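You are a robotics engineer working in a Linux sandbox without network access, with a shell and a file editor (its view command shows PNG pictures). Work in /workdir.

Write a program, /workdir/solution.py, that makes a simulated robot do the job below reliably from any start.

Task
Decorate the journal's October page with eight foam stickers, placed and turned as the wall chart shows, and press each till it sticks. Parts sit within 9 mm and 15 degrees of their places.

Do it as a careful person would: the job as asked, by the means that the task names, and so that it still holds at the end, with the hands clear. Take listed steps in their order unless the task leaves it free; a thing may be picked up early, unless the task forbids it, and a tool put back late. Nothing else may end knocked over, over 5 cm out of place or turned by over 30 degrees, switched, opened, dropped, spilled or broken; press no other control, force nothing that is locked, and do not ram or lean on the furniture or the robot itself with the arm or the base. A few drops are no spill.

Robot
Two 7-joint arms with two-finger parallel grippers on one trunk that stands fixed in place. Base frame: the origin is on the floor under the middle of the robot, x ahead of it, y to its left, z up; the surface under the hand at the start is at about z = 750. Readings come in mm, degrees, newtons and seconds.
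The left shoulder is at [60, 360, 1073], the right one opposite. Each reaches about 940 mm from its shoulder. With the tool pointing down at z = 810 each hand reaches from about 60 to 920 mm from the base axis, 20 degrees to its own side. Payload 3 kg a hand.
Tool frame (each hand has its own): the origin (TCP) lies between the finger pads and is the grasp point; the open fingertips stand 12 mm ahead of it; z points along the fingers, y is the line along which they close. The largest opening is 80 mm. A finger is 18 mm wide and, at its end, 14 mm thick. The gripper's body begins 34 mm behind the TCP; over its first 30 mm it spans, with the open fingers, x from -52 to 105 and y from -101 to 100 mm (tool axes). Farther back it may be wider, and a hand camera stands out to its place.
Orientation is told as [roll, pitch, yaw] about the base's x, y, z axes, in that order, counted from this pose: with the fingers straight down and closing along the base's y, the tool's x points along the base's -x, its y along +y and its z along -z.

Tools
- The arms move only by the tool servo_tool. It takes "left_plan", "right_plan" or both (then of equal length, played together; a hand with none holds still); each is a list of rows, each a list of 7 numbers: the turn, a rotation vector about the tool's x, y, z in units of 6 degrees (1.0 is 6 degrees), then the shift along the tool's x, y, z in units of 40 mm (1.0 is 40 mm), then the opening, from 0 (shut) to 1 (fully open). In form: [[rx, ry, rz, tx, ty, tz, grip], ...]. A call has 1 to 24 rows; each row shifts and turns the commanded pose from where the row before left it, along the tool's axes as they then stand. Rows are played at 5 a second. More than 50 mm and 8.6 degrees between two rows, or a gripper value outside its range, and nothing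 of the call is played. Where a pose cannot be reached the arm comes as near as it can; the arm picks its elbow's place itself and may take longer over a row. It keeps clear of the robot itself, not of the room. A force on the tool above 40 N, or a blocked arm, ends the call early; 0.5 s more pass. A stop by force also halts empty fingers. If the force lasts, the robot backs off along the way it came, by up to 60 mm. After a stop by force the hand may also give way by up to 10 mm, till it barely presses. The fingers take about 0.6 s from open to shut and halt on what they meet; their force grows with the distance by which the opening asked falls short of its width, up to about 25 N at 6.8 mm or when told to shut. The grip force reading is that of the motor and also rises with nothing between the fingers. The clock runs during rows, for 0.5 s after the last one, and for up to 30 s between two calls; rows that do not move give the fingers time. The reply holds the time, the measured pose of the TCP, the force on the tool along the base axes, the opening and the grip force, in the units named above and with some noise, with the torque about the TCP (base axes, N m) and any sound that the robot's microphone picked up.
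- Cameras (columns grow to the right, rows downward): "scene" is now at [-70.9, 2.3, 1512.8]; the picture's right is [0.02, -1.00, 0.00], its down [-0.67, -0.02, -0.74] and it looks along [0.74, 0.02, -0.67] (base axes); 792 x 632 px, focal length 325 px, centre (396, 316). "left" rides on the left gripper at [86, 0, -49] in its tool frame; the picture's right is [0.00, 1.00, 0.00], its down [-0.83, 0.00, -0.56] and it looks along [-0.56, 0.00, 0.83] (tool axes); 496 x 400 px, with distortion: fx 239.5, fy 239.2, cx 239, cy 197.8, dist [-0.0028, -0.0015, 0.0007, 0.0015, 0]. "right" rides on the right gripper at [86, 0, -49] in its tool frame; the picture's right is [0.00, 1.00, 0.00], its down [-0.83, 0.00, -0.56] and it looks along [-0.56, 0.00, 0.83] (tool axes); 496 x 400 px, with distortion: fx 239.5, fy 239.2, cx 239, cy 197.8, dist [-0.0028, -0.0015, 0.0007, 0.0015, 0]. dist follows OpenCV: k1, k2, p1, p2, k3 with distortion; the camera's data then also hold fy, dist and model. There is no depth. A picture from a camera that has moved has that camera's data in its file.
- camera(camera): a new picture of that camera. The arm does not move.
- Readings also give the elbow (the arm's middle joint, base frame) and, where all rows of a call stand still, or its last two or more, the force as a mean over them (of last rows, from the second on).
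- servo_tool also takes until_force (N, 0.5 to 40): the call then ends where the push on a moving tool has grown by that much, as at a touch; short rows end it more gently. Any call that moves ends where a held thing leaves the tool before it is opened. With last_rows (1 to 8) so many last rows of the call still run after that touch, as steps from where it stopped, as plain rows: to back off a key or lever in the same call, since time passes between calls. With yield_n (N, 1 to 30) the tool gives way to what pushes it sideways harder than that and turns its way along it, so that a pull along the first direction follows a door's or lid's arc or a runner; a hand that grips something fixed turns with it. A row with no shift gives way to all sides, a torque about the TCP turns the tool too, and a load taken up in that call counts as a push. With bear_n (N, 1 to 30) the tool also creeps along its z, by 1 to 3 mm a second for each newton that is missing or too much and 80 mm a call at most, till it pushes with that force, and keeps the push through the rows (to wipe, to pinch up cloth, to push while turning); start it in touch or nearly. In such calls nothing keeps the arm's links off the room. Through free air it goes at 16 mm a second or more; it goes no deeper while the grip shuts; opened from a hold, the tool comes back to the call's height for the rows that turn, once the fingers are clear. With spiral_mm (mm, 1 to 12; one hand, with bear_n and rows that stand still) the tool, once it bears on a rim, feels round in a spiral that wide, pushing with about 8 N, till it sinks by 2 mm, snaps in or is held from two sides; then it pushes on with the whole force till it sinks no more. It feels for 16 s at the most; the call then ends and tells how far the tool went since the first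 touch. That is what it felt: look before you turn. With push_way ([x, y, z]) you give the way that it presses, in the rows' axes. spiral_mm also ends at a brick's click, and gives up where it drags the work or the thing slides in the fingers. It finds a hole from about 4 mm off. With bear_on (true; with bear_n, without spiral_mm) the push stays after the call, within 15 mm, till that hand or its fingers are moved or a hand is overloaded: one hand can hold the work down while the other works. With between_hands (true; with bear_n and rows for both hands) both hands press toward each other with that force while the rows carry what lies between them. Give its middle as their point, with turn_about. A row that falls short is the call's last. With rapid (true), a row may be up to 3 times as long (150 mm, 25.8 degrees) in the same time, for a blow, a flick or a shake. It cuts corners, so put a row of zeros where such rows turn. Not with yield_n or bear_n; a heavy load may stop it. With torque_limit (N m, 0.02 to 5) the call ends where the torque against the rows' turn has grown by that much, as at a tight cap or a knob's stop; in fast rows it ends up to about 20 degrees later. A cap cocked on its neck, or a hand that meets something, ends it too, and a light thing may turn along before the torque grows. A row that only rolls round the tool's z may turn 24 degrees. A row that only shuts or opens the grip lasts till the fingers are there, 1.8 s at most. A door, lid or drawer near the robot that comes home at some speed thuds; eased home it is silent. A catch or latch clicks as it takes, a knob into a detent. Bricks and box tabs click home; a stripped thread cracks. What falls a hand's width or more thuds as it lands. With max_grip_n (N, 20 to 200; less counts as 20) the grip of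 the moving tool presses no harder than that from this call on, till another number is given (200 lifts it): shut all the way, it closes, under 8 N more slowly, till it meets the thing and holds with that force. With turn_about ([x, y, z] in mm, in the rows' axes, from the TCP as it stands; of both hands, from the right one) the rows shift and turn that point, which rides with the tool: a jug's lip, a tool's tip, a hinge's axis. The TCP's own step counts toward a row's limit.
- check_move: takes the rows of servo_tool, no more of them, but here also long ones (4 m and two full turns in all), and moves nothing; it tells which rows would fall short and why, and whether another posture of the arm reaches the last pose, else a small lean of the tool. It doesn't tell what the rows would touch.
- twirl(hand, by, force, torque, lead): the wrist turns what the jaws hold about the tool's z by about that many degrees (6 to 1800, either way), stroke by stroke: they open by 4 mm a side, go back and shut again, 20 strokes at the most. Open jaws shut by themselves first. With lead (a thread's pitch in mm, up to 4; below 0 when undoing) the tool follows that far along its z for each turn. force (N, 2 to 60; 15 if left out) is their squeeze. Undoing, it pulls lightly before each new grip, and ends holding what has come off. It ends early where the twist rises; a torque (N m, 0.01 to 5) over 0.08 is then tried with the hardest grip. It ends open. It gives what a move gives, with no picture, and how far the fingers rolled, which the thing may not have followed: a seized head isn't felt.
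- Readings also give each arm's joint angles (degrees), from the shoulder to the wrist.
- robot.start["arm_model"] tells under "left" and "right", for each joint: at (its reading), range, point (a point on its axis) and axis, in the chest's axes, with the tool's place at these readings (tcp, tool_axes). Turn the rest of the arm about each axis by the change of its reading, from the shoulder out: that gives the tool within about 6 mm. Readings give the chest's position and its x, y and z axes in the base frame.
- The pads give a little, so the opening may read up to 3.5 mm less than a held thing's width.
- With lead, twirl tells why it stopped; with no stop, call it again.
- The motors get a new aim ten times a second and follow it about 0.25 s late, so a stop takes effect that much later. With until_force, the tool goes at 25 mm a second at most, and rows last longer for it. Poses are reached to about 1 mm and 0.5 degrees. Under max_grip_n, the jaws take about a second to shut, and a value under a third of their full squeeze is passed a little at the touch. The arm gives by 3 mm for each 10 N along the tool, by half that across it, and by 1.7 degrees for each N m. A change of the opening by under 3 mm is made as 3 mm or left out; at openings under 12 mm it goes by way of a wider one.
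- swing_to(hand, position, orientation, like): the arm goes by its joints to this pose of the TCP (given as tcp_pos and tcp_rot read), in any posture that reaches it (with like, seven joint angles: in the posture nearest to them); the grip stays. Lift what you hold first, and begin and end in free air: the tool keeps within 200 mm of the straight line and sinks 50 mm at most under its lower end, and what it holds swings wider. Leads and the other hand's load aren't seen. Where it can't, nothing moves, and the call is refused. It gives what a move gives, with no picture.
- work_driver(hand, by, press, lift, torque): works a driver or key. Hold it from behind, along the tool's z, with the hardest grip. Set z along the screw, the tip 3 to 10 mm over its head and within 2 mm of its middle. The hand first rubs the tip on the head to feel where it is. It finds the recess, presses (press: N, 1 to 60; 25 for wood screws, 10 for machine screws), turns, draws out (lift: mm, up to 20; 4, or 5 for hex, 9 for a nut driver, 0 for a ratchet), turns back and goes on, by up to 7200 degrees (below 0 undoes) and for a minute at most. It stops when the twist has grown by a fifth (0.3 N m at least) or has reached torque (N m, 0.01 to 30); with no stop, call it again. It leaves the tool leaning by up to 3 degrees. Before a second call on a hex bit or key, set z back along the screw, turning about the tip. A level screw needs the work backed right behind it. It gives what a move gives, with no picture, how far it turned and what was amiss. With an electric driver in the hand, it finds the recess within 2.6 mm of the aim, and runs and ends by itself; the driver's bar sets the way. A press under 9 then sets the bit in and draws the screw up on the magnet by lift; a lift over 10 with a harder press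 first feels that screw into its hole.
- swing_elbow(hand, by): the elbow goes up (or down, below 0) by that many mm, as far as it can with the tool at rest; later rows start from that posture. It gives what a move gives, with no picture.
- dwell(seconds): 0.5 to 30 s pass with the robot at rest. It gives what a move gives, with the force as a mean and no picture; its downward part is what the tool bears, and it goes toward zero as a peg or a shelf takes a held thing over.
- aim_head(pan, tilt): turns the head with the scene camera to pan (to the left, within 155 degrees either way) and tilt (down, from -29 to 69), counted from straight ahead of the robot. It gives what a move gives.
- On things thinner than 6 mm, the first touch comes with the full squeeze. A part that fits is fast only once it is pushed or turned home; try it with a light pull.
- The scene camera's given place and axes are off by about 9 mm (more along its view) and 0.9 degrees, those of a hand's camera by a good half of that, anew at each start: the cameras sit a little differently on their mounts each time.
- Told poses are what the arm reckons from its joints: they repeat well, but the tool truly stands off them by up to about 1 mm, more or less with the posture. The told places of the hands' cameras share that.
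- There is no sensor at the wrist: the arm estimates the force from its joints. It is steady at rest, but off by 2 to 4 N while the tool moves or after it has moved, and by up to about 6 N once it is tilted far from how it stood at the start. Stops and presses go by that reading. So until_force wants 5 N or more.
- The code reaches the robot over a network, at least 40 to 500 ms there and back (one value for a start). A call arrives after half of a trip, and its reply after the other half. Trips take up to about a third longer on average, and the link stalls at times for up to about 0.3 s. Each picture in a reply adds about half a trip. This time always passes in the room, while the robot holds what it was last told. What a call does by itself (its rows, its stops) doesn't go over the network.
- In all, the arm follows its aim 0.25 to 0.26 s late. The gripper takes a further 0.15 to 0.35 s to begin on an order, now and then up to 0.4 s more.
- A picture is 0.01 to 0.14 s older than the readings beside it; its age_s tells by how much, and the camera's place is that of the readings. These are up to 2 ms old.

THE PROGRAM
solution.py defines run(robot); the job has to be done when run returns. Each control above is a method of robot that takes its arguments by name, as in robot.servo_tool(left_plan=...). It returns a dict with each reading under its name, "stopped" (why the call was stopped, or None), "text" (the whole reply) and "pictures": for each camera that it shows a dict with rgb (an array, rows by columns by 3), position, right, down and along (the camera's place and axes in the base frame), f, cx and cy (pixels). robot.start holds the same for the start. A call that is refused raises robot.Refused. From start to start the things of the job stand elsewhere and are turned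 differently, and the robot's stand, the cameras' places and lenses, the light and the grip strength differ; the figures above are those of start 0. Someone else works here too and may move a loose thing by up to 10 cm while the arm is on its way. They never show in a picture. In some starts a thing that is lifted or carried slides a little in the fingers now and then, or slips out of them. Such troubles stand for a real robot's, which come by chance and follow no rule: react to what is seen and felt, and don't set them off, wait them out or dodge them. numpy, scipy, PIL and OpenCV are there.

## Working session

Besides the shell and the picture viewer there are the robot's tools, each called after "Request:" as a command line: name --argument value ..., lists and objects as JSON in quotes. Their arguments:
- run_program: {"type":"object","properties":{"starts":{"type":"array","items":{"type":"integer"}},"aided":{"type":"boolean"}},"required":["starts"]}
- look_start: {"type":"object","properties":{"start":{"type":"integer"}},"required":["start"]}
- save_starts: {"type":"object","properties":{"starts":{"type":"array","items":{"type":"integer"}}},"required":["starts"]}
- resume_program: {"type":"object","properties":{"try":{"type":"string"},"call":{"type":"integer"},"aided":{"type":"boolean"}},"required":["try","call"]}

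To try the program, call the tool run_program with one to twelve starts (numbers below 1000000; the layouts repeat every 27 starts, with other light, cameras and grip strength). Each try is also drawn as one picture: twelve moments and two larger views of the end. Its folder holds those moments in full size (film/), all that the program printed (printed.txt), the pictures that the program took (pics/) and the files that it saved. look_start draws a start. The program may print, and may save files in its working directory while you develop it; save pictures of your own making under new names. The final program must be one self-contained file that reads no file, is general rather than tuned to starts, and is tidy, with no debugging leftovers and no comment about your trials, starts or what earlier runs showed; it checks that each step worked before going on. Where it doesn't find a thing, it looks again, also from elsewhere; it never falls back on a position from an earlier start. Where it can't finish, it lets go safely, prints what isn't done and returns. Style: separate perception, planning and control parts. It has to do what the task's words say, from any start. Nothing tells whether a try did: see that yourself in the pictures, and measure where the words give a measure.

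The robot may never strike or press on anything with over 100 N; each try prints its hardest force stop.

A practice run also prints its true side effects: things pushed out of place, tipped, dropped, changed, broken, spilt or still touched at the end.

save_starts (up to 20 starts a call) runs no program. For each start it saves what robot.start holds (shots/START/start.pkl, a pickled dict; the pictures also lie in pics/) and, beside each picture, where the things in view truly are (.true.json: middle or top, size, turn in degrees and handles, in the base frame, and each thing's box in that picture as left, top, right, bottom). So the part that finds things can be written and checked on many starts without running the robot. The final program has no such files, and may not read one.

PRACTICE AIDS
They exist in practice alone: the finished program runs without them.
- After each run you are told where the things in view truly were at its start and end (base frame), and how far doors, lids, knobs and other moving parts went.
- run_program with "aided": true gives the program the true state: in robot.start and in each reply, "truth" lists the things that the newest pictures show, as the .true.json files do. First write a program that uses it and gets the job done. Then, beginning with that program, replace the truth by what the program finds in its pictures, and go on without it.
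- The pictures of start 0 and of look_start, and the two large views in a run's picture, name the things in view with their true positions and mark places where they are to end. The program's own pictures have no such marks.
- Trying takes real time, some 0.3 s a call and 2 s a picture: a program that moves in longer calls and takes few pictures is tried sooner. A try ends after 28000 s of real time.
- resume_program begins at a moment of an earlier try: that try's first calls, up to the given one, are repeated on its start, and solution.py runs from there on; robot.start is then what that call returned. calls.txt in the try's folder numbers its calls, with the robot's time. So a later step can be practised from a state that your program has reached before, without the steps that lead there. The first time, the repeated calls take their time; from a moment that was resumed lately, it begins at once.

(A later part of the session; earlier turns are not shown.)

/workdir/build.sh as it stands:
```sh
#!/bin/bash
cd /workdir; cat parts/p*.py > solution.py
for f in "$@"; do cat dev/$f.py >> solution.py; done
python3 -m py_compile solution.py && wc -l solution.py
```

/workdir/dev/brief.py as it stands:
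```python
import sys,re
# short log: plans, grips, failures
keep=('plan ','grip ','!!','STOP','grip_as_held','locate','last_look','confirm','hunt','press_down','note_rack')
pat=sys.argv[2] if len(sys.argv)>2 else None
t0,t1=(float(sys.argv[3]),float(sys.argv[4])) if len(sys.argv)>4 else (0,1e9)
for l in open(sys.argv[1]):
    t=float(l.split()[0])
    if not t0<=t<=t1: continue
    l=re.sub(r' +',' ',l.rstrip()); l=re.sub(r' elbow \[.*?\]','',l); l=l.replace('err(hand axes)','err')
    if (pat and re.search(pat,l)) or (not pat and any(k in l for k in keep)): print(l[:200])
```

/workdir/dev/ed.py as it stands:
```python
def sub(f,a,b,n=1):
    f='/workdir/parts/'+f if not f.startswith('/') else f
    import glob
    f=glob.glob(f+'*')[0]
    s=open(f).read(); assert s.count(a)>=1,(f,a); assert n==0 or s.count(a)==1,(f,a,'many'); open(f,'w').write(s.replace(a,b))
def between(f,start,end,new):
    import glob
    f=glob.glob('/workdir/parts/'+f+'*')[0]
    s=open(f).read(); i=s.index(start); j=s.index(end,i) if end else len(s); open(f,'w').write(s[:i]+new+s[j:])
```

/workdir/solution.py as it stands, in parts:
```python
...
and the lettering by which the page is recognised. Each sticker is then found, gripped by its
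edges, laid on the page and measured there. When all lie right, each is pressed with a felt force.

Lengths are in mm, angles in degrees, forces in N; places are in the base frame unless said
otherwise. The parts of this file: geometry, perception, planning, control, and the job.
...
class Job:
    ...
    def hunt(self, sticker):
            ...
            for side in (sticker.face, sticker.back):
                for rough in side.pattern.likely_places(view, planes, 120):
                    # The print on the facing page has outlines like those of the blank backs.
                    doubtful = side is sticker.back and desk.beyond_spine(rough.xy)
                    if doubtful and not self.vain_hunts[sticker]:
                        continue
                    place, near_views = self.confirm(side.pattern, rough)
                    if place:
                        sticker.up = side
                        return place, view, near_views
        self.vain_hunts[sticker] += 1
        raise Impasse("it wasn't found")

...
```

```bash
cd /workdir && python3 dev/brief.py runs/047_start2020/log.txt 'sweep|!! (hunt|pick|transfer)|locate cheese|plan |hunt|STOP' | cut -c1-170 | awk '/sweep/{f=1} f||/!!/' | head -50;  python3 dev/brief.py runs/047_start2020/log.txt '.' | grep -A14 sweep_rack | cut -c1-150 | head -32
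```

```text
1167.1 c581 !! hunt Impasse it wasn't found
1594.8 c865 !! hunt Impasse it wasn't found
1605.9 c869 sweep_rack cheesecake
1733.2 c923 locate cheesecake -> (737.0 -81.3 764.0 103.8) off [336.51 103.82] TRUE back [737.0, -83.0, 762.0] yaw -165.0 tilt 180
1733.2 c923 plan [9.62 [[5.36 right <x3.8 y6.0 yaw240 t14 d0.0 o20.9 w20.1 c3.1>] (535.3 175.9 761.0 90.0)]]
1762.5 c934 STOP stopped in row 10 (right hand): the held thing left the tool; the comm right pose [ 630.8 -180.2 852.3 -16.5 13.5] F [-1.6 -0.8 -2.2] open 15.4 asked 15.
1762.5 c934 !! transfer Failure the right arm was stopped: stopped in row 10 (right hand): the held thing left the tool; the commanded pose is now the measured one
1770.3 c939 hunt cheesecake
1770.3 c939 sweep_rack cheesecake
1869.9 c980 locate cheesecake -> (630.7 -176.0 758.0 -121.7 lean 22 -2) off [372.32 121.65] TRUE (631.1 -175.8 758.0 -120.0) tilt 22 err [-0.4 -0.2] -2
1869.9 c980 plan [5.77 [[3.39 right <x0.9 y-1.0 yaw42 t0 d0.0 o36.0 w33.8 c1.6>] (535.3 175.9 761.0 -0.0)]]
1926.4 c1005 locate cheesecake -> (528.5 171.0 761.0 -0.0) off [11.44 0.13] TRUE (528.6 171.5 761.0 0.0) tilt 0 err [-0.4 -0.3] -0
1926.4 c1005 plan [0.51 [[0.51 right <x-2.4 y3.9 yaw132 t0 d0.0 o21.1 w21.1 c0.5>] None]]
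1968.3 c1027 locate cheesecake -> (526.4 180.7 761.0 2.0) off [1.46 1.94] TRUE (524.6 181.5 761.0 2.0) tilt 0 err [-1.8 -0.7] -0
2142.8 c1132 hunt cheesecake
2151.8 c1142 locate cheesecake -> (526.2 178.6 761.0 1.8) off [1.29 1.14] TRUE (526.6 180.5 761.0 3.0) tilt 0 err [ 1.6 -1. ] -1
1605.9 c869 sweep_rack cheesecake
1634.0 c876 feel_down [ 734. -212.8 782.4 3.7 20. ] 28.00 -> False right pose [ 733.4 -213.1 783.8 3.4 20.1] F [-3.6 1. -1.1] open 0.0 asked 0.0 sq 20
1640.7 c878 let_go
1653.1 c883 feel_down [ 741. -212.4 781.8 3.7 14. ] 28.00 -> False right pose [ 740.1 -212.3 781.1 3.7 13.7] F [-3.9 0.1 -0.8] open 0.0 asked 0.0 sq 2
1659.8 c885 let_go
1673.7 c891 feel_down [ 798.2 -208.7 780. 3.7 0. ] 28.00 -> False right pose [ 798. -208.7 779.1 3.6 0.1] F [-2.2 0.3 -2.4] open 0.0 asked 0.0 sq 21.2
1681.8 c893 let_go
1694.4 c898 feel_down [ 805.2 -208.2 781.1 3.7 -8. ] 28.00 -> False right pose [ 806.3 -207.9 781.4 3.8 -8.2] F [-0.7 -0.1 -2.2] open 0.0 asked 0.0 sq
1703.1 c900 let_go
1719.9 c911 confirm tint (724.6 -91.6 814.7 -134.9 lean 0 18) -> [None [View View]]
1724.8 c917 confirm tint (724.8 -90.5 809.4 -141.8 lean 18 -42) -> [None [View View]]
1733.2 c923 confirm relief (736.6 -82.1 764.0 104.3) -> [(737.0 -81.3 764.0 103.8) [View View]]
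1733.2 c923 note_litter [View View] [737. -81.3] 80.00 -> None 69
1733.2 c923 locate cheesecake -> (737.0 -81.3 764.0 103.8) off [336.51 103.82] TRUE back [737.0, -83.0, 762.0] yaw -165.0 tilt 180
1733.2 c923 transfer cheesecake inf
--
1770.3 c939 sweep_rack cheesecake
1786.2 c944 feel_down [ 734. -212.8 782.4 3.7 20. ] 28.00 -> False right pose [ 734.1 -212.3 784.4 4. 20.1] F [-0.8 -1. -1.5] open 0.0 asked 0.0 sq 20
1792.8 c946 let_go
1805.2 c951 feel_down [ 741. -212.4 781.8 3.7 14. ] 28.00 -> False right pose [ 740.6 -211.7 784. 3.8 13.7] F [-1.7 0.4 -0.8] open 0.0 asked 0.0 sq 21
1811.8 c953 let_go
1824.3 c958 feel_down [ 798.2 -208.7 780. 3.7 0. ] 28.00 -> False right pose [ 798. -208.5 779.3 3.7 -0.1] F [-1. 0.9 -1.6] open 0.0 asked 0.0 sq 20.5
1832.3 c960 let_go
1846.3 c966 feel_down [ 805.2 -208.2 781.1 3.7 -8. ] 28.00 -> False right pose [ 806.7 -208. 780.3 3.9 -8. ] F [-2.2 0.7 -1.4] open 0.0 asked 0.0 sq 2
1855.0 c968 let_go
1869.9 c980 confirm tint (631.2 -175.7 754.0 -122.0) -> [(630.7 -176.0 758.4 -121.7 lean 22 -2) [View View]]
1869.9 c980 note_litter [View View] [ 630.7 -176. ] 80.00 -> None 331
1869.9 c980 locate cheesecake -> (630.7 -176.0 758.0 -121.7 lean 22 -2) off [372.32 121.65] TRUE (631.1 -175.8 758.0 -120.0) tilt 22 err [-0.4 -0.2] -
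1869.9 c980 transfer cheesecake inf
1869.9 c980 plan [5.77 [[3.39 right <x0.9 y-1.0 yaw42 t0 d0.0 o36.0 w33.8 c1.6>] (535.3 175.9 761.0 -0.0)]]
1869.9 c980 pick right cheesecake <x0.9 y-1.0 yaw42 t0 d0.0 o36.0 w33.8 c1.6>
```

```bash
cd /workdir && cat > /tmp/ed3.py <<'E'
exec(open('/workdir/dev/ed.py').read())
sub('p8','''                        sticker.up = side
''','''                        sticker.up, self.vain_hunts[sticker] = side, 0
''')
sub('p0','''edges, laid on the page and measured there. When all lie right, each is pressed with a felt force.
''','''edges, laid on the page and measured there. When all lie right, each is pressed with a felt force.
A sticker that gets lost is looked for; if it lies face down, it is turned from hand to hand.
''')
E
python3 /tmp/ed3.py; cat > dev/lint.py <<'E'
import ast,re,collections
src=open('/workdir/solution.py').read(); T=ast.parse(src)
print('long:',[i+1 for i,l in enumerate(src.split('\n')) if len(l)>100 or l!=l.rstrip()])
words=collections.Counter(re.findall(r'[A-Za-z_]\w*',src))
names=set()
for n in ast.walk(T):
    if isinstance(n,(ast.FunctionDef,ast.ClassDef)): names.add(n.name)
    if isinstance(n,ast.Name) and isinstance(n.ctx,ast.Store): names.add(n.id)
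    if isinstance(n,ast.Attribute) and isinstance(n.ctx,ast.Store): names.add(n.attr)
    if isinstance(n,ast.alias): names.add(n.asname or n.name)
print('once:',[n for n in names if words[n]<2])
for f in ast.walk(T):
    if isinstance(f,ast.FunctionDef):
        st={n.id for n in ast.walk(f) if isinstance(n,ast.Name) and isinstance(n.ctx,ast.Store)}|{a.arg for a in f.args.args}
        ld={n.id for n in ast.walk(f) if isinstance(n,ast.Name) and isinstance(n.ctx,ast.Load)}
        if st-ld-{'_','self'}: print('unused in',f.name,st-ld-{'_','self'})
import builtins
known=names|set(dir(builtins))|{a.arg for n in ast.walk(T) if isinstance(n,ast.arguments) for a in n.args+n.kwonlyargs+[x for x in (n.vararg,n.kwarg) if x]}|{n.name for n in ast.walk(T) if isinstance(n,ast.ExceptHandler)}
print('undefined:',{n.id for n in ast.walk(T) if isinstance(n,ast.Name) and n.id not in known})
E
./build.sh && python3 dev/lint.py && python3 dev/t_plan3.py 0 6 10 14 18 20 24 | cut -c1-260; ./build.sh debug; rm -rf dev/parts_048; cp -r parts dev/parts_048
```

```text
2327 solution.py
long: []
once: []
undefined: set()
 0 dy   0 rack 781,-86 | icc R66/-14/5@-11:4 L96/0/0:1 | dot L72/0/5:3 | icl R54/-8/5:1 L114/-25/0:6 | mar R0/25/2@-12:6 | stw L84/-14/5:1 | cua R114/0/5:-0 L108/0/0:2 | chs R132/0/0:4 | cho R72/0/5:1 
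 6 dy   0 rack 784,-74 | icc R60/-20/8@-12:6 L96/0/0:1 | dot R72/0/5:3 L114/0/0:1 | icl R54/-8/5:1 L114/-25/0:6 | mar R0/-20/2@-11:8 | stw L84/-14/5:1 | cua R114/0/5:-0 L108/0/0:2 | chs R132/0/0:4 | cho R72/0/5:1 
10 dy 100 rack 760,16 | icc R66/-20/8@-12:7 L96/0/0:1 | dot L72/0/5:3 L114/0/0:0 | icl L60/0/5:-0 L114/-25/0:6 | mar L0/-14/0:8 | stw L84/0/5:-0 | cua L108/0/2:1 | chs L132/0/0:4 | cho L72/-14/5:2 
14 dy 100 rack 783,13 | icc L12/40/2@9:18 L96/0/0:0 | dot L66/-8/5:4 | icl L54/0/5:0 L114/-25/0:6 | mar L0/20/2@-11:6 L0/-8/0:0 | stw L84/0/5:-0 | cua L108/0/2:1 | chs L132/-8/0:5 | cho R72/-14/5:3 
18 dy   0 rack 797,-87 | icc R66/-25/8@-11:8 L96/0/0:1 | dot L66/-8/5:3 | icl R54/-8/5:2 L114/-25/0:6 | mar R0/32/2@-13:6 | stw L90/-14/5:2 | cua R114/0/5:-0 L108/0/0:2 | chs R132/0/0:5 | cho R72/0/5:1 
20 dy   0 rack 785,-80 | icc R12/25/5@13:10 L96/0/0:1 | dot L114/0/8:5 | icl R60/-8/5:1 L114/-25/0:6 | mar R0/-20/2@-11:11 | stw L84/-14/5:1 | cua R114/0/5:-0 L108/0/0:2 | chs R132/0/0:4 | cho R72/0/5:1 
24 dy-100 rack 812,-182 | icc R60/-20/8@-7:6 L96/0/0:1 | dot R72/0/5:3 L114/0/0:1 | icl R60/-8/5:1 L114/-25/0:6 | mar R0/-20/2@-11:8 | stw R84/-8/5:0 | cua R108/0/2:1 | chs R132/0/0:4 | cho R72/0/5:1 
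2434 solution.py
```

Request:
run_program --starts '[4024,4025,4026,4027,4028,4029,4030,4031,4032,4033,4034,4035]' --aided true

```text
start 4024: the program ran to its end; ended at 1058 s after 517 calls; force stops 0; side effects: none; picture: runs/048_start4024/film.png
truly, at the start (base frame, mm): foam ice cream sticker middle [853.0, -79.0, 780.0], turned -92.0 degrees; foam donut sticker middle [727.0, -18.0, 780.0], turned -92.0 degrees; foam ice lolly sticker middle [787.0, -20.0, 780.0], turned -92.0 degrees; foam macaron sticker middle [855.0, -23.0, 780.0], turned -92.0 degrees; foam cupcake sticker middle [722.0, -130.0, 780.0], turned -92.0 degrees; foam cheesecake sticker middle [785.0, -76.0, 780.0], turned -92.0 degrees; foam chocolate cake sticker middle [782.0, -132.0, 780.0], turned -92.0 degrees; foam strawberry sticker middle [725.0, -74.0, 780.0], turned -92.0 degrees; magenta gel pen cap middle [658.0, 103.0, 885.0], turned 67.0 degrees; thermal printer design dial middle [629.0, -252.0, 807.0], turned to -0.0 degrees (shut -45.0, open 45.0); print key middle [627.0, -280.0, 802.0], slid to -0.0 (shut 0.0, open 2.0); pink highlighter cap middle [675.0, 135.0, 866.0], turned 77.0 degrees; thermal printer power switch middle [625.0, -299.0, 805.0], slid to 0.0 (shut 0.0, open 10.0); black fineliner cap middle [669.0, 79.0, 879.0], turned 64.0 degrees; grey fineliner cap middle [704.0, 147.0, 879.0], turned 170.0 degrees; thermal printer lid middle [699.0, -280.0, 805.0], turned to -0.0 degrees (shut 0.0, open 105.0)
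truly, at the end (base frame, mm): foam ice cream sticker middle [678.0, 269.0, 759.0], turned -79.0 degrees; foam donut sticker middle [688.0, 224.0, 759.0], turned -94.0 degrees; foam ice lolly sticker middle [681.0, 182.0, 759.0], turned -114.0 degrees; foam macaron sticker middle [615.0, 180.0, 759.0], turned -90.0 degrees; foam cupcake sticker middle [529.0, 275.0, 759.0], turned -69.0 degrees; foam cheesecake sticker middle [524.0, 232.0, 759.0], turned -89.0 degrees; foam chocolate cake sticker middle [531.0, 184.0, 759.0], turned -111.0 degrees; foam strawberry sticker middle [576.0, 278.0, 759.0], turned -90.0 degrees; cupcake sticker middle [558.0, 548.0, 762.0], turned -94.0 degrees; donut sticker middle [606.0, 541.0, 759.0], turned -94.0 degrees; cheesecake sticker middle [557.0, 518.0, 762.0], turned -94.0 degrees; sticker sheet fold middle [541.0, 515.0, 762.0], turned to -0.0 degrees (shut 0.0, open 70.0); clear sticker sheet middle [618.0, 510.0, 758.0], turned -94.0 degrees; washi tape roll middle [535.0, 618.0, 757.0], turned -20.0 degrees; chocolate cake sticker middle [646.0, 540.0, 757.0], turned -94.0 degrees; sticker pack middle [633.0, 509.0, 757.0], turned -94.0 degrees
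truly, parts that move: thermal printer design dial turns from -45 (shut) to 45 (open) degrees: -0 at the start, -0 to -0 on the way, -0 at the end; print key slides from 0 (shut) to 2 (open) mm: -0 at the start, -0 to -0 on the way, -0 at the end; thermal printer power switch slides from 0 (shut) to 10 (open) mm: 0 at the start, 0 to 0 on the way, 0 at the end; thermal printer lid turns from 0 (shut) to 105 (open) degrees: -0 at the start, -0 to -0 on the way, -0 at the end; sticker sheet fold turns from 0 (shut) to 70 (open) degrees: 0 at the start, 0 to 0 on the way, -0 at the end; sticker sheet fold turns from 0 (shut) to 70 (open) degrees: 0 at the start, 0 to 0 on the way, 0 at the end; sticker pack end flap turns from 0 (shut) to 178 (open) degrees: -0 at the start, -0 to -0 on the way, -0 at the end; sticker sheet fold turns from 0 (shut) to 70 (open) degrees: -0 at the start, -0 to -0 on the way, -0 at the end
Done: the sticker for 28 mm from the page's left and 30 mm from its top, off by 0.4 mm and 0 degrees.
Done: the sticker for 77 mm from the page's left and 24 mm from its top, off by 1.5 mm and 4 degrees.
Done: the sticker for 120 mm from the page's left and 33 mm from its top, off by 2.0 mm and 4 degrees.
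Done: the sticker for 119 mm from the page's left and 99 mm from its top, off by 1.9 mm and 0 degrees.
Done: the sticker for 19 mm from the page's left and 136 mm from its top, off by 2.3 mm and 0 degrees.
Done: the sticker for 23 mm from the page's left and 183 mm from its top, off by 0.6 mm and 0 degrees.
Done: the sticker for 68 mm from the page's left and 185 mm from its top, off by 1.9 mm and 1 degrees.
Done: the sticker for 117 mm from the page's left and 180 mm from its top, off by 0.3 mm and 1 degrees.

start 4025: the program ran to its end; ended at 905 s after 462 calls; force stops 0; side effects: none; picture: runs/048_start4025/film.png
truly, at the start (base frame, mm): foam ice cream sticker middle [832.0, -176.0, 780.0], turned -91.0 degrees; foam donut sticker middle [705.0, -117.0, 780.0], turned -91.0 degrees; foam ice lolly sticker middle [765.0, -118.0, 780.0], turned -91.0 degrees; foam macaron sticker middle [833.0, -120.0, 780.0], turned -91.0 degrees; foam cupcake sticker middle [702.0, -229.0, 780.0], turned -91.0 degrees; foam cheesecake sticker middle [763.0, -174.0, 780.0], turned -91.0 degrees; foam chocolate cake sticker middle [762.0, -230.0, 780.0], turned -91.0 degrees; foam strawberry sticker middle [703.0, -173.0, 780.0], turned -91.0 degrees; magenta gel pen cap middle [658.0, 3.0, 885.0], turned 67.0 degrees; pink highlighter cap middle [675.0, 35.0, 866.0], turned 77.0 degrees; grey fineliner cap middle [704.0, 47.0, 879.0], turned 170.0 degrees; black fineliner cap middle [669.0, -21.0, 879.0], turned 64.0 degrees; thermal printer design dial middle [629.0, -352.0, 807.0], turned to -0.0 degrees (shut -45.0, open 45.0); thermal printer power switch middle [625.0, -399.0, 805.0], slid to 0.0 (shut 0.0, open 10.0); print key middle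 [627.0, -380.0, 802.0], slid to -0.0 (shut 0.0, open 2.0); mint highlighter cap middle [728.0, 25.0, 866.0], turned 119.0 degrees
truly, at the end (base frame, mm): foam ice cream sticker middle [677.0, 169.0, 759.0], turned -80.0 degrees; foam donut sticker middle [687.0, 122.0, 759.0], turned -93.0 degrees; foam ice lolly sticker middle [680.0, 81.0, 759.0], turned -109.0 degrees; foam macaron sticker middle [611.0, 80.0, 759.0], turned -91.0 degrees; foam cupcake sticker middle [529.0, 174.0, 759.0], turned -68.0 degrees; foam cheesecake sticker middle [524.0, 131.0, 759.0], turned -89.0 degrees; foam chocolate cake sticker middle [531.0, 85.0, 759.0], turned -111.0 degrees; foam strawberry sticker middle [576.0, 182.0, 759.0], turned -90.0 degrees; star sticker sheet middle [600.0, 590.0, 750.0], turned -97.0 degrees; washi tape roll middle [535.0, 518.0, 757.0], turned -20.0 degrees; thermal printer power switch middle [625.0, -399.0, 805.0], slid to 0.0 (shut 0.0, open 10.0); cupcake sticker middle [558.0, 448.0, 762.0], turned -94.0 degrees; donut sticker middle [606.0, 441.0, 759.0], turned -94.0 degrees; print key middle [627.0, -380.0, 802.0], slid to -0.0 (shut 0.0, open 2.0); washi tape roll middle [715.0, 585.0, 757.0], turned -90.0 degrees; chocolate cake sticker middle [646.0, 440.0, 757.0], turned -94.0 degrees
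truly, parts that move: thermal printer design dial turns from -45 (shut) to 45 (open) degrees: -0 at the start, -0 to -0 on the way, -0 at the end; thermal printer power switch slides from 0 (shut) to 10 (open) mm: 0 at the start, 0 to 0 on the way, 0 at the end; print key slides from 0 (shut) to 2 (open) mm: -0 at the start, -0 to -0 on the way, -0 at the end; thermal printer lid turns from 0 (shut) to 105 (open) degrees: -0 at the start, -0 to -0 on the way, -0 at the end; tracker page fold turns from 0 (shut) to 60 (open) degrees: -0.6 at the start, -0.7 to -0.6 on the way, -0.6 at the end; tracker page fold turns from 0 (shut) to 60 (open) degrees: 0 at the start, 0 to 0.2 on the way, 0.2 at the end; tracker page fold turns from 0 (shut) to 60 (open) degrees: 0 at the start, 0 to 0.2 on the way, 0.2 at the end; october page turns from 0 (shut) to 178 (open) degrees: -0 at the start, -0 to -0 on the way, -0 at the end
Done: the sticker for 28 mm from the page's left and 30 mm from its top, off by 0.6 mm and 0 degrees.
Done: the sticker for 76 mm from the page's left and 24 mm from its top, off by 0.8 mm and 3 degrees.
Done: the sticker for 120 mm from the page's left and 33 mm from its top, off by 1.4 mm and 1 degrees.
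Done: the sticker for 119 mm from the page's left and 99 mm from its top, off by 1.6 mm and 1 degrees.
Done: the sticker for 19 mm from the page's left and 135 mm from its top, off by 2.8 mm and 0 degrees.
Done: the sticker for 23 mm from the page's left and 183 mm from its top, off by 0.6 mm and 1 degrees.
Done: the sticker for 68 mm from the page's left and 185 mm from its top, off by 2.3 mm and 4 degrees.
Done: the sticker for 117 mm from the page's left and 180 mm from its top, off by 1.1 mm and 1 degrees.

start 4026: the program ran to its end; ended at 981 s after 534 calls; force stops 0; side effects: none; picture: runs/048_start4026/film.png
truly, at the start (base frame, mm): foam ice cream sticker middle [881.0, -170.0, 780.0], turned -90.0 degrees; foam donut sticker middle [752.0, -114.0, 780.0], turned -90.0 degrees; foam ice lolly sticker middle [812.0, -114.0, 780.0], turned -90.0 degrees; foam macaron sticker middle [880.0, -114.0, 780.0], turned -90.0 degrees; foam cupcake sticker middle [753.0, -226.0, 780.0], turned -90.0 degrees; foam cheesecake sticker middle [813.0, -170.0, 780.0], turned -90.0 degrees; foam chocolate cake sticker middle [813.0, -226.0, 780.0], turned -90.0 degrees; foam strawberry sticker middle [753.0, -170.0, 780.0], turned -90.0 degrees; thermal printer design dial middle [629.0, -352.0, 807.0], turned to -0.0 degrees (shut -45.0, open 45.0); print key middle [627.0, -380.0, 802.0], slid to -0.0 (shut 0.0, open 2.0); thermal printer power switch middle [625.0, -399.0, 805.0], slid to 0.0 (shut 0.0, open 10.0); magenta gel pen cap middle [658.0, 3.0, 885.0], turned 67.0 degrees; pink highlighter cap middle [675.0, 35.0, 866.0], turned 77.0 degrees; grey fineliner cap middle [704.0, 47.0, 879.0], turned 170.0 degrees; black fineliner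 cap middle [669.0, -21.0, 879.0], turned 64.0 degrees; thermal printer lid middle [699.0, -380.0, 805.0], turned to -0.0 degrees (shut 0.0, open 105.0)
truly, at the end (base frame, mm): foam ice cream sticker middle [680.0, 168.0, 759.0], turned -79.0 degrees; foam donut sticker middle [689.0, 123.0, 759.0], turned -93.0 degrees; foam ice lolly sticker middle [682.0, 80.0, 759.0], turned -121.0 degrees; foam macaron sticker middle [614.0, 81.0, 759.0], turned -90.0 degrees; foam cupcake sticker middle [530.0, 175.0, 759.0], turned -69.0 degrees; foam cheesecake sticker middle [526.0, 132.0, 759.0], turned -88.0 degrees; foam chocolate cake sticker middle [532.0, 83.0, 759.0], turned -111.0 degrees; foam strawberry sticker middle [577.0, 180.0, 759.0], turned -91.0 degrees; star sticker sheet middle [600.0, 590.0, 750.0], turned -97.0 degrees; washi tape roll middle [535.0, 518.0, 757.0], turned -20.0 degrees; thermal printer power switch middle [625.0, -399.0, 805.0], slid to 0.0 (shut 0.0, open 10.0); cupcake sticker middle [558.0, 448.0, 762.0], turned -94.0 degrees; print key middle [627.0, -380.0, 802.0], slid to -0.0 (shut 0.0, open 2.0); donut sticker middle [606.0, 441.0, 759.0], turned -94.0 degrees; washi tape roll middle [715.0, 585.0, 757.0], turned -90.0 degrees; birthday list card middle [625.0, 705.0, 750.0], turned -96.0 degrees
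truly, parts that move: thermal printer design dial turns from -45 (shut) to 45 (open) degrees: -0 at the start, -0 to -0 on the way, -0 at the end; print key slides from 0 (shut) to 2 (open) mm: -0 at the start, -0 to -0 on the way, -0 at the end; thermal printer power switch slides from 0 (shut) to 10 (open) mm: 0 at the start, 0 to 0 on the way, 0 at the end; thermal printer lid turns from 0 (shut) to 105 (open) degrees: -0 at the start, -0 to -0 on the way, -0 at the end; tracker page fold turns from 0 (shut) to 60 (open) degrees: -0.6 at the start, -0.7 to -0.6 on the way, -0.6 at the end; tracker page fold turns from 0 (shut) to 60 (open) degrees: 0 at the start, 0 to 0.1 on the way, 0.1 at the end; tracker page fold turns from 0 (shut) to 60 (open) degrees: 0 at the start, 0 to 0.2 on the way, 0.2 at the end; october page turns from 0 (shut) to 178 (open) degrees: -0 at the start, -0 to -0 on the way, -0 at the end
Done: the sticker for 28 mm from the page's left and 30 mm from its top, off by 0.9 mm and 1 degrees.
Done: the sticker for 76 mm from the page's left and 24 mm from its top, off by 1.6 mm and 3 degrees.
Not done: the sticker for 120 mm from the page's left and 33 mm from its top: no grip on it is within reach and clear of other things.
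Done: the sticker for 119 mm from the page's left and 99 mm from its top, off by 0.2 mm and 0 degrees.
Done: the sticker for 19 mm from the page's left and 136 mm from its top, off by 0.8 mm and 1 degrees.
Done: the sticker for 23 mm from the page's left and 183 mm from its top, off by 0.6 mm and 0 degrees.
Done: the sticker for 68 mm from the page's left and 185 mm from its top, off by 2.0 mm and 2 degrees.
Done: the sticker for 117 mm from the page's left and 180 mm from its top, off by 0.9 mm and 0 degrees.

start 4027: the program ran to its end; ended at 1042 s after 495 calls; force stops 0; side effects: none; picture: runs/048_start4027/film.png
truly, at the start (base frame, mm): foam ice cream sticker middle [828.0, -135.0, 780.0], turned -86.0 degrees; foam donut sticker middle [696.0, -89.0, 780.0], turned -86.0 degrees; foam ice lolly sticker middle [756.0, -84.0, 780.0], turned -86.0 degrees; foam macaron sticker middle [823.0, -79.0, 780.0], turned -86.0 degrees; foam cupcake sticker middle [704.0, -201.0, 780.0], turned -86.0 degrees; foam cheesecake sticker middle [760.0, -140.0, 780.0], turned -86.0 degrees; foam chocolate cake sticker middle [764.0, -196.0, 780.0], turned -86.0 degrees; foam strawberry sticker middle [700.0, -145.0, 780.0], turned -86.0 degrees; grey fineliner cap middle [704.0, 97.0, 879.0], turned 170.0 degrees; magenta gel pen cap middle [658.0, 53.0, 885.0], turned 67.0 degrees; pink highlighter cap middle [675.0, 85.0, 866.0], turned 77.0 degrees; mint highlighter cap middle [728.0, 75.0, 866.0], turned 119.0 degrees; black fineliner cap middle [669.0, 29.0, 879.0], turned 64.0 degrees; blue fineliner cap middle [693.0, 18.0, 879.0], turned 82.0 degrees; lilac highlighter cap middle [724.0, 35.0, 866.0], turned 78.0 degrees; thermal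 printer design dial middle [629.0, -302.0, 807.0], turned to -0.0 degrees (shut -45.0, open 45.0)
truly, at the end (base frame, mm): foam ice cream sticker middle [680.0, 218.0, 759.0], turned -79.0 degrees; foam donut sticker middle [690.0, 173.0, 759.0], turned -83.0 degrees; foam ice lolly sticker middle [684.0, 130.0, 759.0], turned -113.0 degrees; foam macaron sticker middle [615.0, 130.0, 759.0], turned -88.0 degrees; foam cupcake sticker middle [530.0, 226.0, 759.0], turned -69.0 degrees; foam cheesecake sticker middle [526.0, 179.0, 759.0], turned -88.0 degrees; foam chocolate cake sticker middle [532.0, 132.0, 759.0], turned -111.0 degrees; foam strawberry sticker middle [578.0, 231.0, 759.0], turned -90.0 degrees; washi tape roll middle [535.0, 568.0, 757.0], turned -20.0 degrees; cupcake sticker middle [558.0, 498.0, 762.0], turned -94.0 degrees; donut sticker middle [606.0, 491.0, 759.0], turned -94.0 degrees; cheesecake sticker middle [557.0, 468.0, 762.0], turned -94.0 degrees; star sticker sheet middle [600.0, 640.0, 750.0], turned -97.0 degrees; chocolate cake sticker middle [646.0, 490.0, 757.0], turned -94.0 degrees; sticker pack middle [633.0, 459.0, 757.0], turned -94.0 degrees; sticker book cover middle [570.0, 445.0, 757.0], turned to -0.0 degrees (shut 0.0, open 175.0)
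truly, parts that move: thermal printer design dial turns from -45 (shut) to 45 (open) degrees: -0 at the start, -0 to -0 on the way, -0 at the end; thermal printer power switch slides from 0 (shut) to 10 (open) mm: 0 at the start, 0 to 0 on the way, 0 at the end; print key slides from 0 (shut) to 2 (open) mm: -0 at the start, -0 to -0 on the way, -0 at the end; thermal printer lid turns from 0 (shut) to 105 (open) degrees: -0 at the start, -0 to -0 on the way, -0 at the end; sticker sheet fold turns from 0 (shut) to 70 (open) degrees: 0 at the start, 0 to 0 on the way, 0 at the end; sticker sheet fold turns from 0 (shut) to 70 (open) degrees: 0 at the start, 0 to 0 on the way, 0 at the end; sticker pack end flap turns from 0 (shut) to 178 (open) degrees: -0 at the start, -0 to -0 on the way, -0 at the end; sticker sheet fold turns from 0 (shut) to 70 (open) degrees: -0 at the start, -0 to -0 on the way, -0 at the end
Done: the sticker for 28 mm from the page's left and 30 mm from its top, off by 0.5 mm and 0 degrees.
Done: the sticker for 77 mm from the page's left and 24 mm from its top, off by 0.9 mm and 6 degrees.
Done: the sticker for 120 mm from the page's left and 33 mm from its top, off by 3.2 mm and 3 degrees.
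Done: the sticker for 119 mm from the page's left and 99 mm from its top, off by 1.1 mm and 2 degrees.
Done: the sticker for 19 mm from the page's left and 136 mm from its top, off by 1.1 mm and 1 degrees.
Done: the sticker for 23 mm from the page's left and 183 mm from its top, off by 1.9 mm and 0 degrees.
Done: the sticker for 68 mm from the page's left and 185 mm from its top, off by 1.2 mm and 1 degrees.
Done: the sticker for 117 mm from the page's left and 180 mm from its top, off by 1.3 mm and 1 degrees.

start 4028: the program ran to its end; ended at 971 s after 493 calls; force stops 0; side effects: none; picture: runs/048_start4028/film.png
truly, at the start (base frame, mm): foam ice cream sticker middle [818.0, -172.0, 780.0], turned -90.0 degrees; foam donut sticker middle [690.0, -116.0, 780.0], turned -90.0 degrees; foam ice lolly sticker middle [750.0, -116.0, 780.0], turned -90.0 degrees; foam macaron sticker middle [818.0, -116.0, 780.0], turned -90.0 degrees; foam cupcake sticker middle [690.0, -228.0, 780.0], turned -90.0 degrees; foam cheesecake sticker middle [750.0, -172.0, 780.0], turned -90.0 degrees; foam chocolate cake sticker middle [750.0, -228.0, 780.0], turned -90.0 degrees; foam strawberry sticker middle [690.0, -172.0, 780.0], turned -90.0 degrees; thermal printer design dial middle [629.0, -352.0, 807.0], turned to -0.0 degrees (shut -45.0, open 45.0); print key middle [627.0, -380.0, 802.0], slid to -0.0 (shut 0.0, open 2.0); thermal printer power switch middle [625.0, -399.0, 805.0], slid to 0.0 (shut 0.0, open 10.0); magenta gel pen cap middle [658.0, 3.0, 885.0], turned 67.0 degrees; thermal printer lid middle [699.0, -380.0, 805.0], turned to -0.0 degrees (shut 0.0, open 105.0); pink highlighter cap middle [675.0, 35.0, 866.0],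 turned 77.0 degrees; thermal printer middle [642.0, -380.0, 778.0], turned -90.0 degrees; black fineliner cap middle [669.0, -21.0, 879.0], turned 64.0 degrees
truly, at the end (base frame, mm): foam ice cream sticker middle [679.0, 169.0, 759.0], turned -79.0 degrees; foam donut sticker middle [689.0, 123.0, 759.0], turned -83.0 degrees; foam ice lolly sticker middle [681.0, 82.0, 759.0], turned -113.0 degrees; foam macaron sticker middle [612.0, 80.0, 759.0], turned -85.0 degrees; foam cupcake sticker middle [529.0, 174.0, 759.0], turned -69.0 degrees; foam cheesecake sticker middle [525.0, 131.0, 759.0], turned -88.0 degrees; foam chocolate cake sticker middle [533.0, 84.0, 759.0], turned -111.0 degrees; foam strawberry sticker middle [577.0, 183.0, 759.0], turned -89.0 degrees; star sticker sheet middle [600.0, 590.0, 750.0], turned -97.0 degrees; washi tape roll middle [535.0, 518.0, 757.0], turned -20.0 degrees; thermal printer power switch middle [625.0, -399.0, 805.0], slid to 0.0 (shut 0.0, open 10.0); cupcake sticker middle [558.0, 448.0, 762.0], turned -94.0 degrees; print key middle [627.0, -380.0, 802.0], slid to -0.0 (shut 0.0, open 2.0); donut sticker middle [606.0, 441.0, 759.0], turned -94.0 degrees; washi tape roll middle [715.0, 585.0, 757.0], turned -90.0 degrees; chocolate cake sticker middle [646.0, 440.0, 757.0], turned -94.0 degrees
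truly, parts that move: thermal printer design dial turns from -45 (shut) to 45 (open) degrees: -0 at the start, -0 to -0 on the way, -0 at the end; print key slides from 0 (shut) to 2 (open) mm: -0 at the start, -0 to -0 on the way, -0 at the end; thermal printer power switch slides from 0 (shut) to 10 (open) mm: 0 at the start, 0 to 0 on the way, 0 at the end; thermal printer lid turns from 0 (shut) to 105 (open) degrees: -0 at the start, -0 to -0 on the way, -0 at the end; tracker page fold turns from 0 (shut) to 60 (open) degrees: -0.6 at the start, -0.7 to -0.6 on the way, -0.6 at the end; tracker page fold turns from 0 (shut) to 60 (open) degrees: 0 at the start, 0 to 0.1 on the way, 0.1 at the end; tracker page fold turns from 0 (shut) to 60 (open) degrees: 0.8 at the start, 0.8 to 1.8 on the way, 1.8 at the end; tracker page turns from 0 (shut) to 124 (open) degrees: -0.3 at the start, -1.3 to -0.3 on the way, -1.3 at the end
Done: the sticker for 28 mm from the page's left and 30 mm from its top, off by 0.2 mm and 0 degrees.
Done: the sticker for 77 mm from the page's left and 24 mm from its top, off by 0.9 mm and 7 degrees.
Done: the sticker for 120 mm from the page's left and 33 mm from its top, off by 0.6 mm and 4 degrees.
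Done: the sticker for 119 mm from the page's left and 99 mm from its top, off by 2.0 mm and 5 degrees.
Done: the sticker for 19 mm from the page's left and 136 mm from its top, off by 2.9 mm and 0 degrees.
Done: the sticker for 23 mm from the page's left and 183 mm from its top, off by 0.7 mm and 0 degrees.
Done: the sticker for 68 mm from the page's left and 185 mm from its top, off by 2.2 mm and 0 degrees.
Done: the sticker for 117 mm from the page's left and 180 mm from its top, off by 1.2 mm and 1 degrees.

start 4029: the program ran to its end; ended at 1557 s after 846 calls; force stops 0; side effects: none; picture: runs/048_start4029/film.png
truly, at the start (base frame, mm): foam ice cream sticker middle [851.0, -66.0, 780.0], turned -83.0 degrees; foam donut sticker middle [716.0, -27.0, 780.0], turned -83.0 degrees; foam ice lolly sticker middle [776.0, -20.0, 780.0], turned -83.0 degrees; foam macaron sticker middle [843.0, -11.0, 780.0], turned -83.0 degrees; foam cupcake sticker middle [731.0, -138.0, 780.0], turned -83.0 degrees; foam cheesecake sticker middle [783.0, -75.0, 780.0], turned -83.0 degrees; foam chocolate cake sticker middle [790.0, -131.0, 780.0], turned -83.0 degrees; foam strawberry sticker middle [723.0, -83.0, 780.0], turned -83.0 degrees; grey fineliner cap middle [704.0, 147.0, 879.0], turned 170.0 degrees; thermal printer design dial middle [629.0, -252.0, 807.0], turned to -0.0 degrees (shut -45.0, open 45.0); pink highlighter cap middle [675.0, 135.0, 866.0], turned 77.0 degrees; print key middle [627.0, -280.0, 802.0], slid to -0.0 (shut 0.0, open 2.0); thermal printer power switch middle [625.0, -299.0, 805.0], slid to 0.0 (shut 0.0, open 10.0); magenta gel pen cap middle [658.0, 103.0, 885.0], turned 67.0 degrees; tracker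 page fold middle [606.0, 317.0, 764.0], turned to 0.0 degrees (shut 0.0, open 60.0); tracker page fold middle [606.0, 341.0, 766.0], turned to -0.6 degrees (shut 0.0, open 60.0)
truly, at the end (base frame, mm): foam ice cream sticker middle [681.0, 267.0, 759.0], turned -79.0 degrees; foam donut sticker middle [692.0, 223.0, 759.0], turned -84.0 degrees; foam ice lolly sticker middle [685.0, 181.0, 759.0], turned -111.0 degrees; foam macaron sticker middle [617.0, 179.0, 759.0], turned -89.0 degrees; foam cupcake sticker middle [532.0, 272.0, 759.0], turned -68.0 degrees; foam cheesecake sticker middle [527.0, 229.0, 759.0], turned -88.0 degrees; foam chocolate cake sticker middle [535.0, 182.0, 759.0], turned -111.0 degrees; foam strawberry sticker middle [578.0, 278.0, 759.0], turned -89.0 degrees; cupcake sticker middle [558.0, 548.0, 762.0], turned -94.0 degrees; donut sticker middle [606.0, 541.0, 759.0], turned -94.0 degrees; cheesecake sticker middle [557.0, 518.0, 762.0], turned -94.0 degrees; sticker pack end flap middle [535.0, 516.0, 764.0], turned to -0.0 degrees (shut 0.0, open 178.0); clear sticker sheet middle [618.0, 510.0, 758.0], turned -94.0 degrees; washi tape roll middle [535.0, 618.0, 757.0], turned -20.0 degrees; chocolate cake sticker middle [646.0, 540.0, 757.0], turned -94.0 degrees; sticker pack middle [633.0, 509.0, 757.0], turned -94.0 degrees
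truly, parts that move: thermal printer design dial turns from -45 (shut) to 45 (open) degrees: -0 at the start, -0 to -0 on the way, -0 at the end; print key slides from 0 (shut) to 2 (open) mm: -0 at the start, -0 to -0 on the way, -0 at the end; thermal printer power switch slides from 0 (shut) to 10 (open) mm: 0 at the start, 0 to 0 on the way, 0 at the end; tracker page fold turns from 0 (shut) to 60 (open) degrees: 0 at the start, 0 to 0.2 on the way, 0.2 at the end; tracker page fold turns from 0 (shut) to 60 (open) degrees: -0.6 at the start, -0.7 to -0.6 on the way, -0.6 at the end; thermal printer lid turns from 0 (shut) to 105 (open) degrees: -0 at the start, -0 to -0 on the way, -0 at the end; sticker sheet fold turns from 0 (shut) to 70 (open) degrees: 0 at the start, 0 to 0 on the way, 0 at the end; sticker sheet fold turns from 0 (shut) to 70 (open) degrees: 0 at the start, 0 to 0 on the way, 0 at the end
Done: the sticker for 28 mm from the page's left and 30 mm from its top, off by 0.8 mm and 0 degrees.
Done: the sticker for 77 mm from the page's left and 24 mm from its top, off by 1.5 mm and 6 degrees.
Done: the sticker for 120 mm from the page's left and 33 mm from its top, off by 1.7 mm and 2 degrees.
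Done: the sticker for 119 mm from the page's left and 99 mm from its top, off by 0.7 mm and 0 degrees.
Done: the sticker for 19 mm from the page's left and 136 mm from its top, off by 1.2 mm and 0 degrees.
Done: the sticker for 23 mm from the page's left and 183 mm from its top, off by 0.7 mm and 1 degrees.
Not done: the sticker for 68 mm from the page's left and 185 mm from its top: it was shifted from its place.
Done: the sticker for 117 mm from the page's left and 180 mm from its top, off by 0.7 mm and 1 degrees.

start 4030: the program ran to its end; ended at 1048 s after 442 calls; force stops 0; side effects: none; picture: runs/048_start4030/film.png
truly, at the start (base frame, mm): foam ice cream sticker middle [857.0, -121.0, 780.0], turned -88.0 degrees; foam donut sticker middle [726.0, -71.0, 780.0], turned -88.0 degrees; foam ice lolly sticker middle [786.0, -68.0, 780.0], turned -88.0 degrees; foam macaron sticker middle [854.0, -66.0, 780.0], turned -88.0 degrees; foam cupcake sticker middle [731.0, -183.0, 780.0], turned -88.0 degrees; foam cheesecake sticker middle [789.0, -124.0, 780.0], turned -88.0 degrees; foam chocolate cake sticker middle [791.0, -180.0, 780.0], turned -88.0 degrees; foam strawberry sticker middle [729.0, -127.0, 780.0], turned -88.0 degrees; magenta gel pen cap middle [658.0, 53.0, 885.0], turned 67.0 degrees; pink highlighter cap middle [675.0, 85.0, 866.0], turned 77.0 degrees; striped planet sticker middle [521.0, 279.0, 766.0], turned -90.0 degrees; grey fineliner cap middle [704.0, 97.0, 879.0], turned 170.0 degrees; slim teal star sticker middle [540.0, 292.0, 766.0], turned -90.0 degrees; coral sunburst sticker middle [519.0, 305.0, 766.0], turned -90.0 degrees; october page middle [605.0, 179.0, 757.0], turned to -0.0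 degrees (shut 0.0, open 178.0); tracker page fold middle [606.0, 267.0, 764.0], turned to 0.0 degrees (shut 0.0, open 60.0)
truly, at the end (base frame, mm): foam ice cream sticker middle [679.0, 219.0, 759.0], turned -80.0 degrees; foam donut sticker middle [690.0, 173.0, 759.0], turned -84.0 degrees; foam ice lolly sticker middle [681.0, 132.0, 759.0], turned -109.0 degrees; foam macaron sticker middle [614.0, 130.0, 759.0], turned -89.0 degrees; foam cupcake sticker middle [529.0, 223.0, 759.0], turned -69.0 degrees; foam cheesecake sticker middle [525.0, 180.0, 759.0], turned -90.0 degrees; foam chocolate cake sticker middle [531.0, 134.0, 759.0], turned -112.0 degrees; foam strawberry sticker middle [577.0, 231.0, 759.0], turned -90.0 degrees; washi tape roll middle [535.0, 568.0, 757.0], turned -20.0 degrees; cupcake sticker middle [558.0, 498.0, 762.0], turned -94.0 degrees; donut sticker middle [606.0, 491.0, 759.0], turned -94.0 degrees; cheesecake sticker middle [557.0, 468.0, 762.0], turned -94.0 degrees; star sticker sheet middle [600.0, 640.0, 750.0], turned -97.0 degrees; chocolate cake sticker middle [646.0, 490.0, 757.0], turned -94.0 degrees; clear sticker sheet middle [618.0, 460.0, 758.0], turned -94.0 degrees; sticker pack middle [633.0, 459.0, 757.0], turned -94.0 degrees
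truly, parts that move: october page turns from 0 (shut) to 178 (open) degrees: -0 at the start, -0 to -0 on the way, -0 at the end; tracker page fold turns from 0 (shut) to 60 (open) degrees: 0 at the start, 0 to 0.2 on the way, 0.2 at the end; thermal printer power switch slides from 0 (shut) to 10 (open) mm: 0 at the start, 0 to 0 on the way, 0 at the end; print key slides from 0 (shut) to 2 (open) mm: -0 at the start, -0 to -0 on the way, -0 at the end; thermal printer design dial turns from -45 (shut) to 45 (open) degrees: -0 at the start, -0 to -0 on the way, -0 at the end; sticker pack end flap turns from 0 (shut) to 178 (open) degrees: -0 at the start, -0 to -0 on the way, -0 at the end; sticker sheet fold turns from 0 (shut) to 70 (open) degrees: 0 at the start, 0 to 0 on the way, 0 at the end; sticker sheet fold turns from 0 (shut) to 70 (open) degrees: -0 at the start, -0 to -0 on the way, -0 at the end
Done: the sticker for 28 mm from the page's left and 30 mm from its top, off by 0.1 mm and 0 degrees.
Done: the sticker for 77 mm from the page's left and 24 mm from its top, off by 2.0 mm and 6 degrees.
Done: the sticker for 120 mm from the page's left and 33 mm from its top, off by 1.7 mm and 0 degrees.
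Done: the sticker for 119 mm from the page's left and 99 mm from its top, off by 1.2 mm and 0 degrees.
Done: the sticker for 19 mm from the page's left and 135 mm from its top, off by 1.6 mm and 1 degrees.
Done: the sticker for 23 mm from the page's left and 183 mm from its top, off by 1.5 mm and 0 degrees.
Done: the sticker for 68 mm from the page's left and 185 mm from its top, off by 1.3 mm and 1 degrees.
Done: the sticker for 117 mm from the page's left and 180 mm from its top, off by 0.8 mm and 1 degrees.

start 4031: the program ran to its end; ended at 1124 s after 533 calls; force stops 0; side effects: none; picture: runs/048_start4031/film.png
truly, at the start (base frame, mm): foam ice cream sticker middle [813.0, -56.0, 780.0], turned -93.0 degrees; foam donut sticker middle [687.0, 6.0, 780.0], turned -93.0 degrees; foam ice lolly sticker middle [747.0, 3.0, 780.0], turned -93.0 degrees; foam macaron sticker middle [815.0, 0.0, 780.0], turned -93.0 degrees; foam cupcake sticker middle [682.0, -106.0, 780.0], turned -93.0 degrees; foam cheesecake sticker middle [745.0, -53.0, 780.0], turned -93.0 degrees; foam chocolate cake sticker middle [742.0, -109.0, 780.0], turned -93.0 degrees; foam strawberry sticker middle [685.0, -50.0, 780.0], turned -93.0 degrees; thermal printer design dial middle [629.0, -202.0, 807.0], turned to -0.0 degrees (shut -45.0, open 45.0); print key middle [627.0, -230.0, 802.0], slid to -0.0 (shut 0.0, open 2.0); thermal printer power switch middle [625.0, -249.0, 805.0], slid to 0.0 (shut 0.0, open 10.0); magenta gel pen cap middle [658.0, 153.0, 885.0], turned 67.0 degrees; pink highlighter cap middle [675.0, 185.0, 866.0], turned 77.0 degrees; grey fineliner cap middle [704.0, 197.0, 879.0], turned 170.0 degrees; thermal printer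 lid middle [699.0, -230.0, 805.0], turned to -0.0 degrees (shut 0.0, open 105.0); thermal printer middle [642.0, -230.0, 778.0], turned -90.0 degrees
truly, at the end (base frame, mm): foam ice cream sticker middle [680.0, 319.0, 759.0], turned -80.0 degrees; foam donut sticker middle [691.0, 274.0, 759.0], turned -93.0 degrees; foam ice lolly sticker middle [682.0, 232.0, 759.0], turned -115.0 degrees; foam macaron sticker middle [614.0, 230.0, 759.0], turned -90.0 degrees; foam cupcake sticker middle [531.0, 326.0, 759.0], turned -69.0 degrees; foam cheesecake sticker middle [528.0, 280.0, 759.0], turned -91.0 degrees; foam chocolate cake sticker middle [532.0, 232.0, 759.0], turned -111.0 degrees; foam strawberry sticker middle [576.0, 330.0, 759.0], turned -90.0 degrees; cheesecake sticker middle [557.0, 568.0, 762.0], turned -94.0 degrees; sticker sheet fold middle [572.0, 563.0, 761.0], turned to 0.0 degrees (shut 0.0, open 70.0); cupcake sticker middle [558.0, 598.0, 762.0], turned -94.0 degrees; macaron sticker middle [563.0, 529.0, 761.0], turned -91.0 degrees; donut sticker middle [606.0, 591.0, 759.0], turned -94.0 degrees; clear sticker sheet middle [618.0, 560.0, 758.0], turned -94.0 degrees; sticker book cover middle [570.0, 545.0, 757.0], turned to -0.0 degrees (shut 0.0, open 175.0); ice cream sticker middle [617.0, 536.0, 758.0], turned -94.0 degrees
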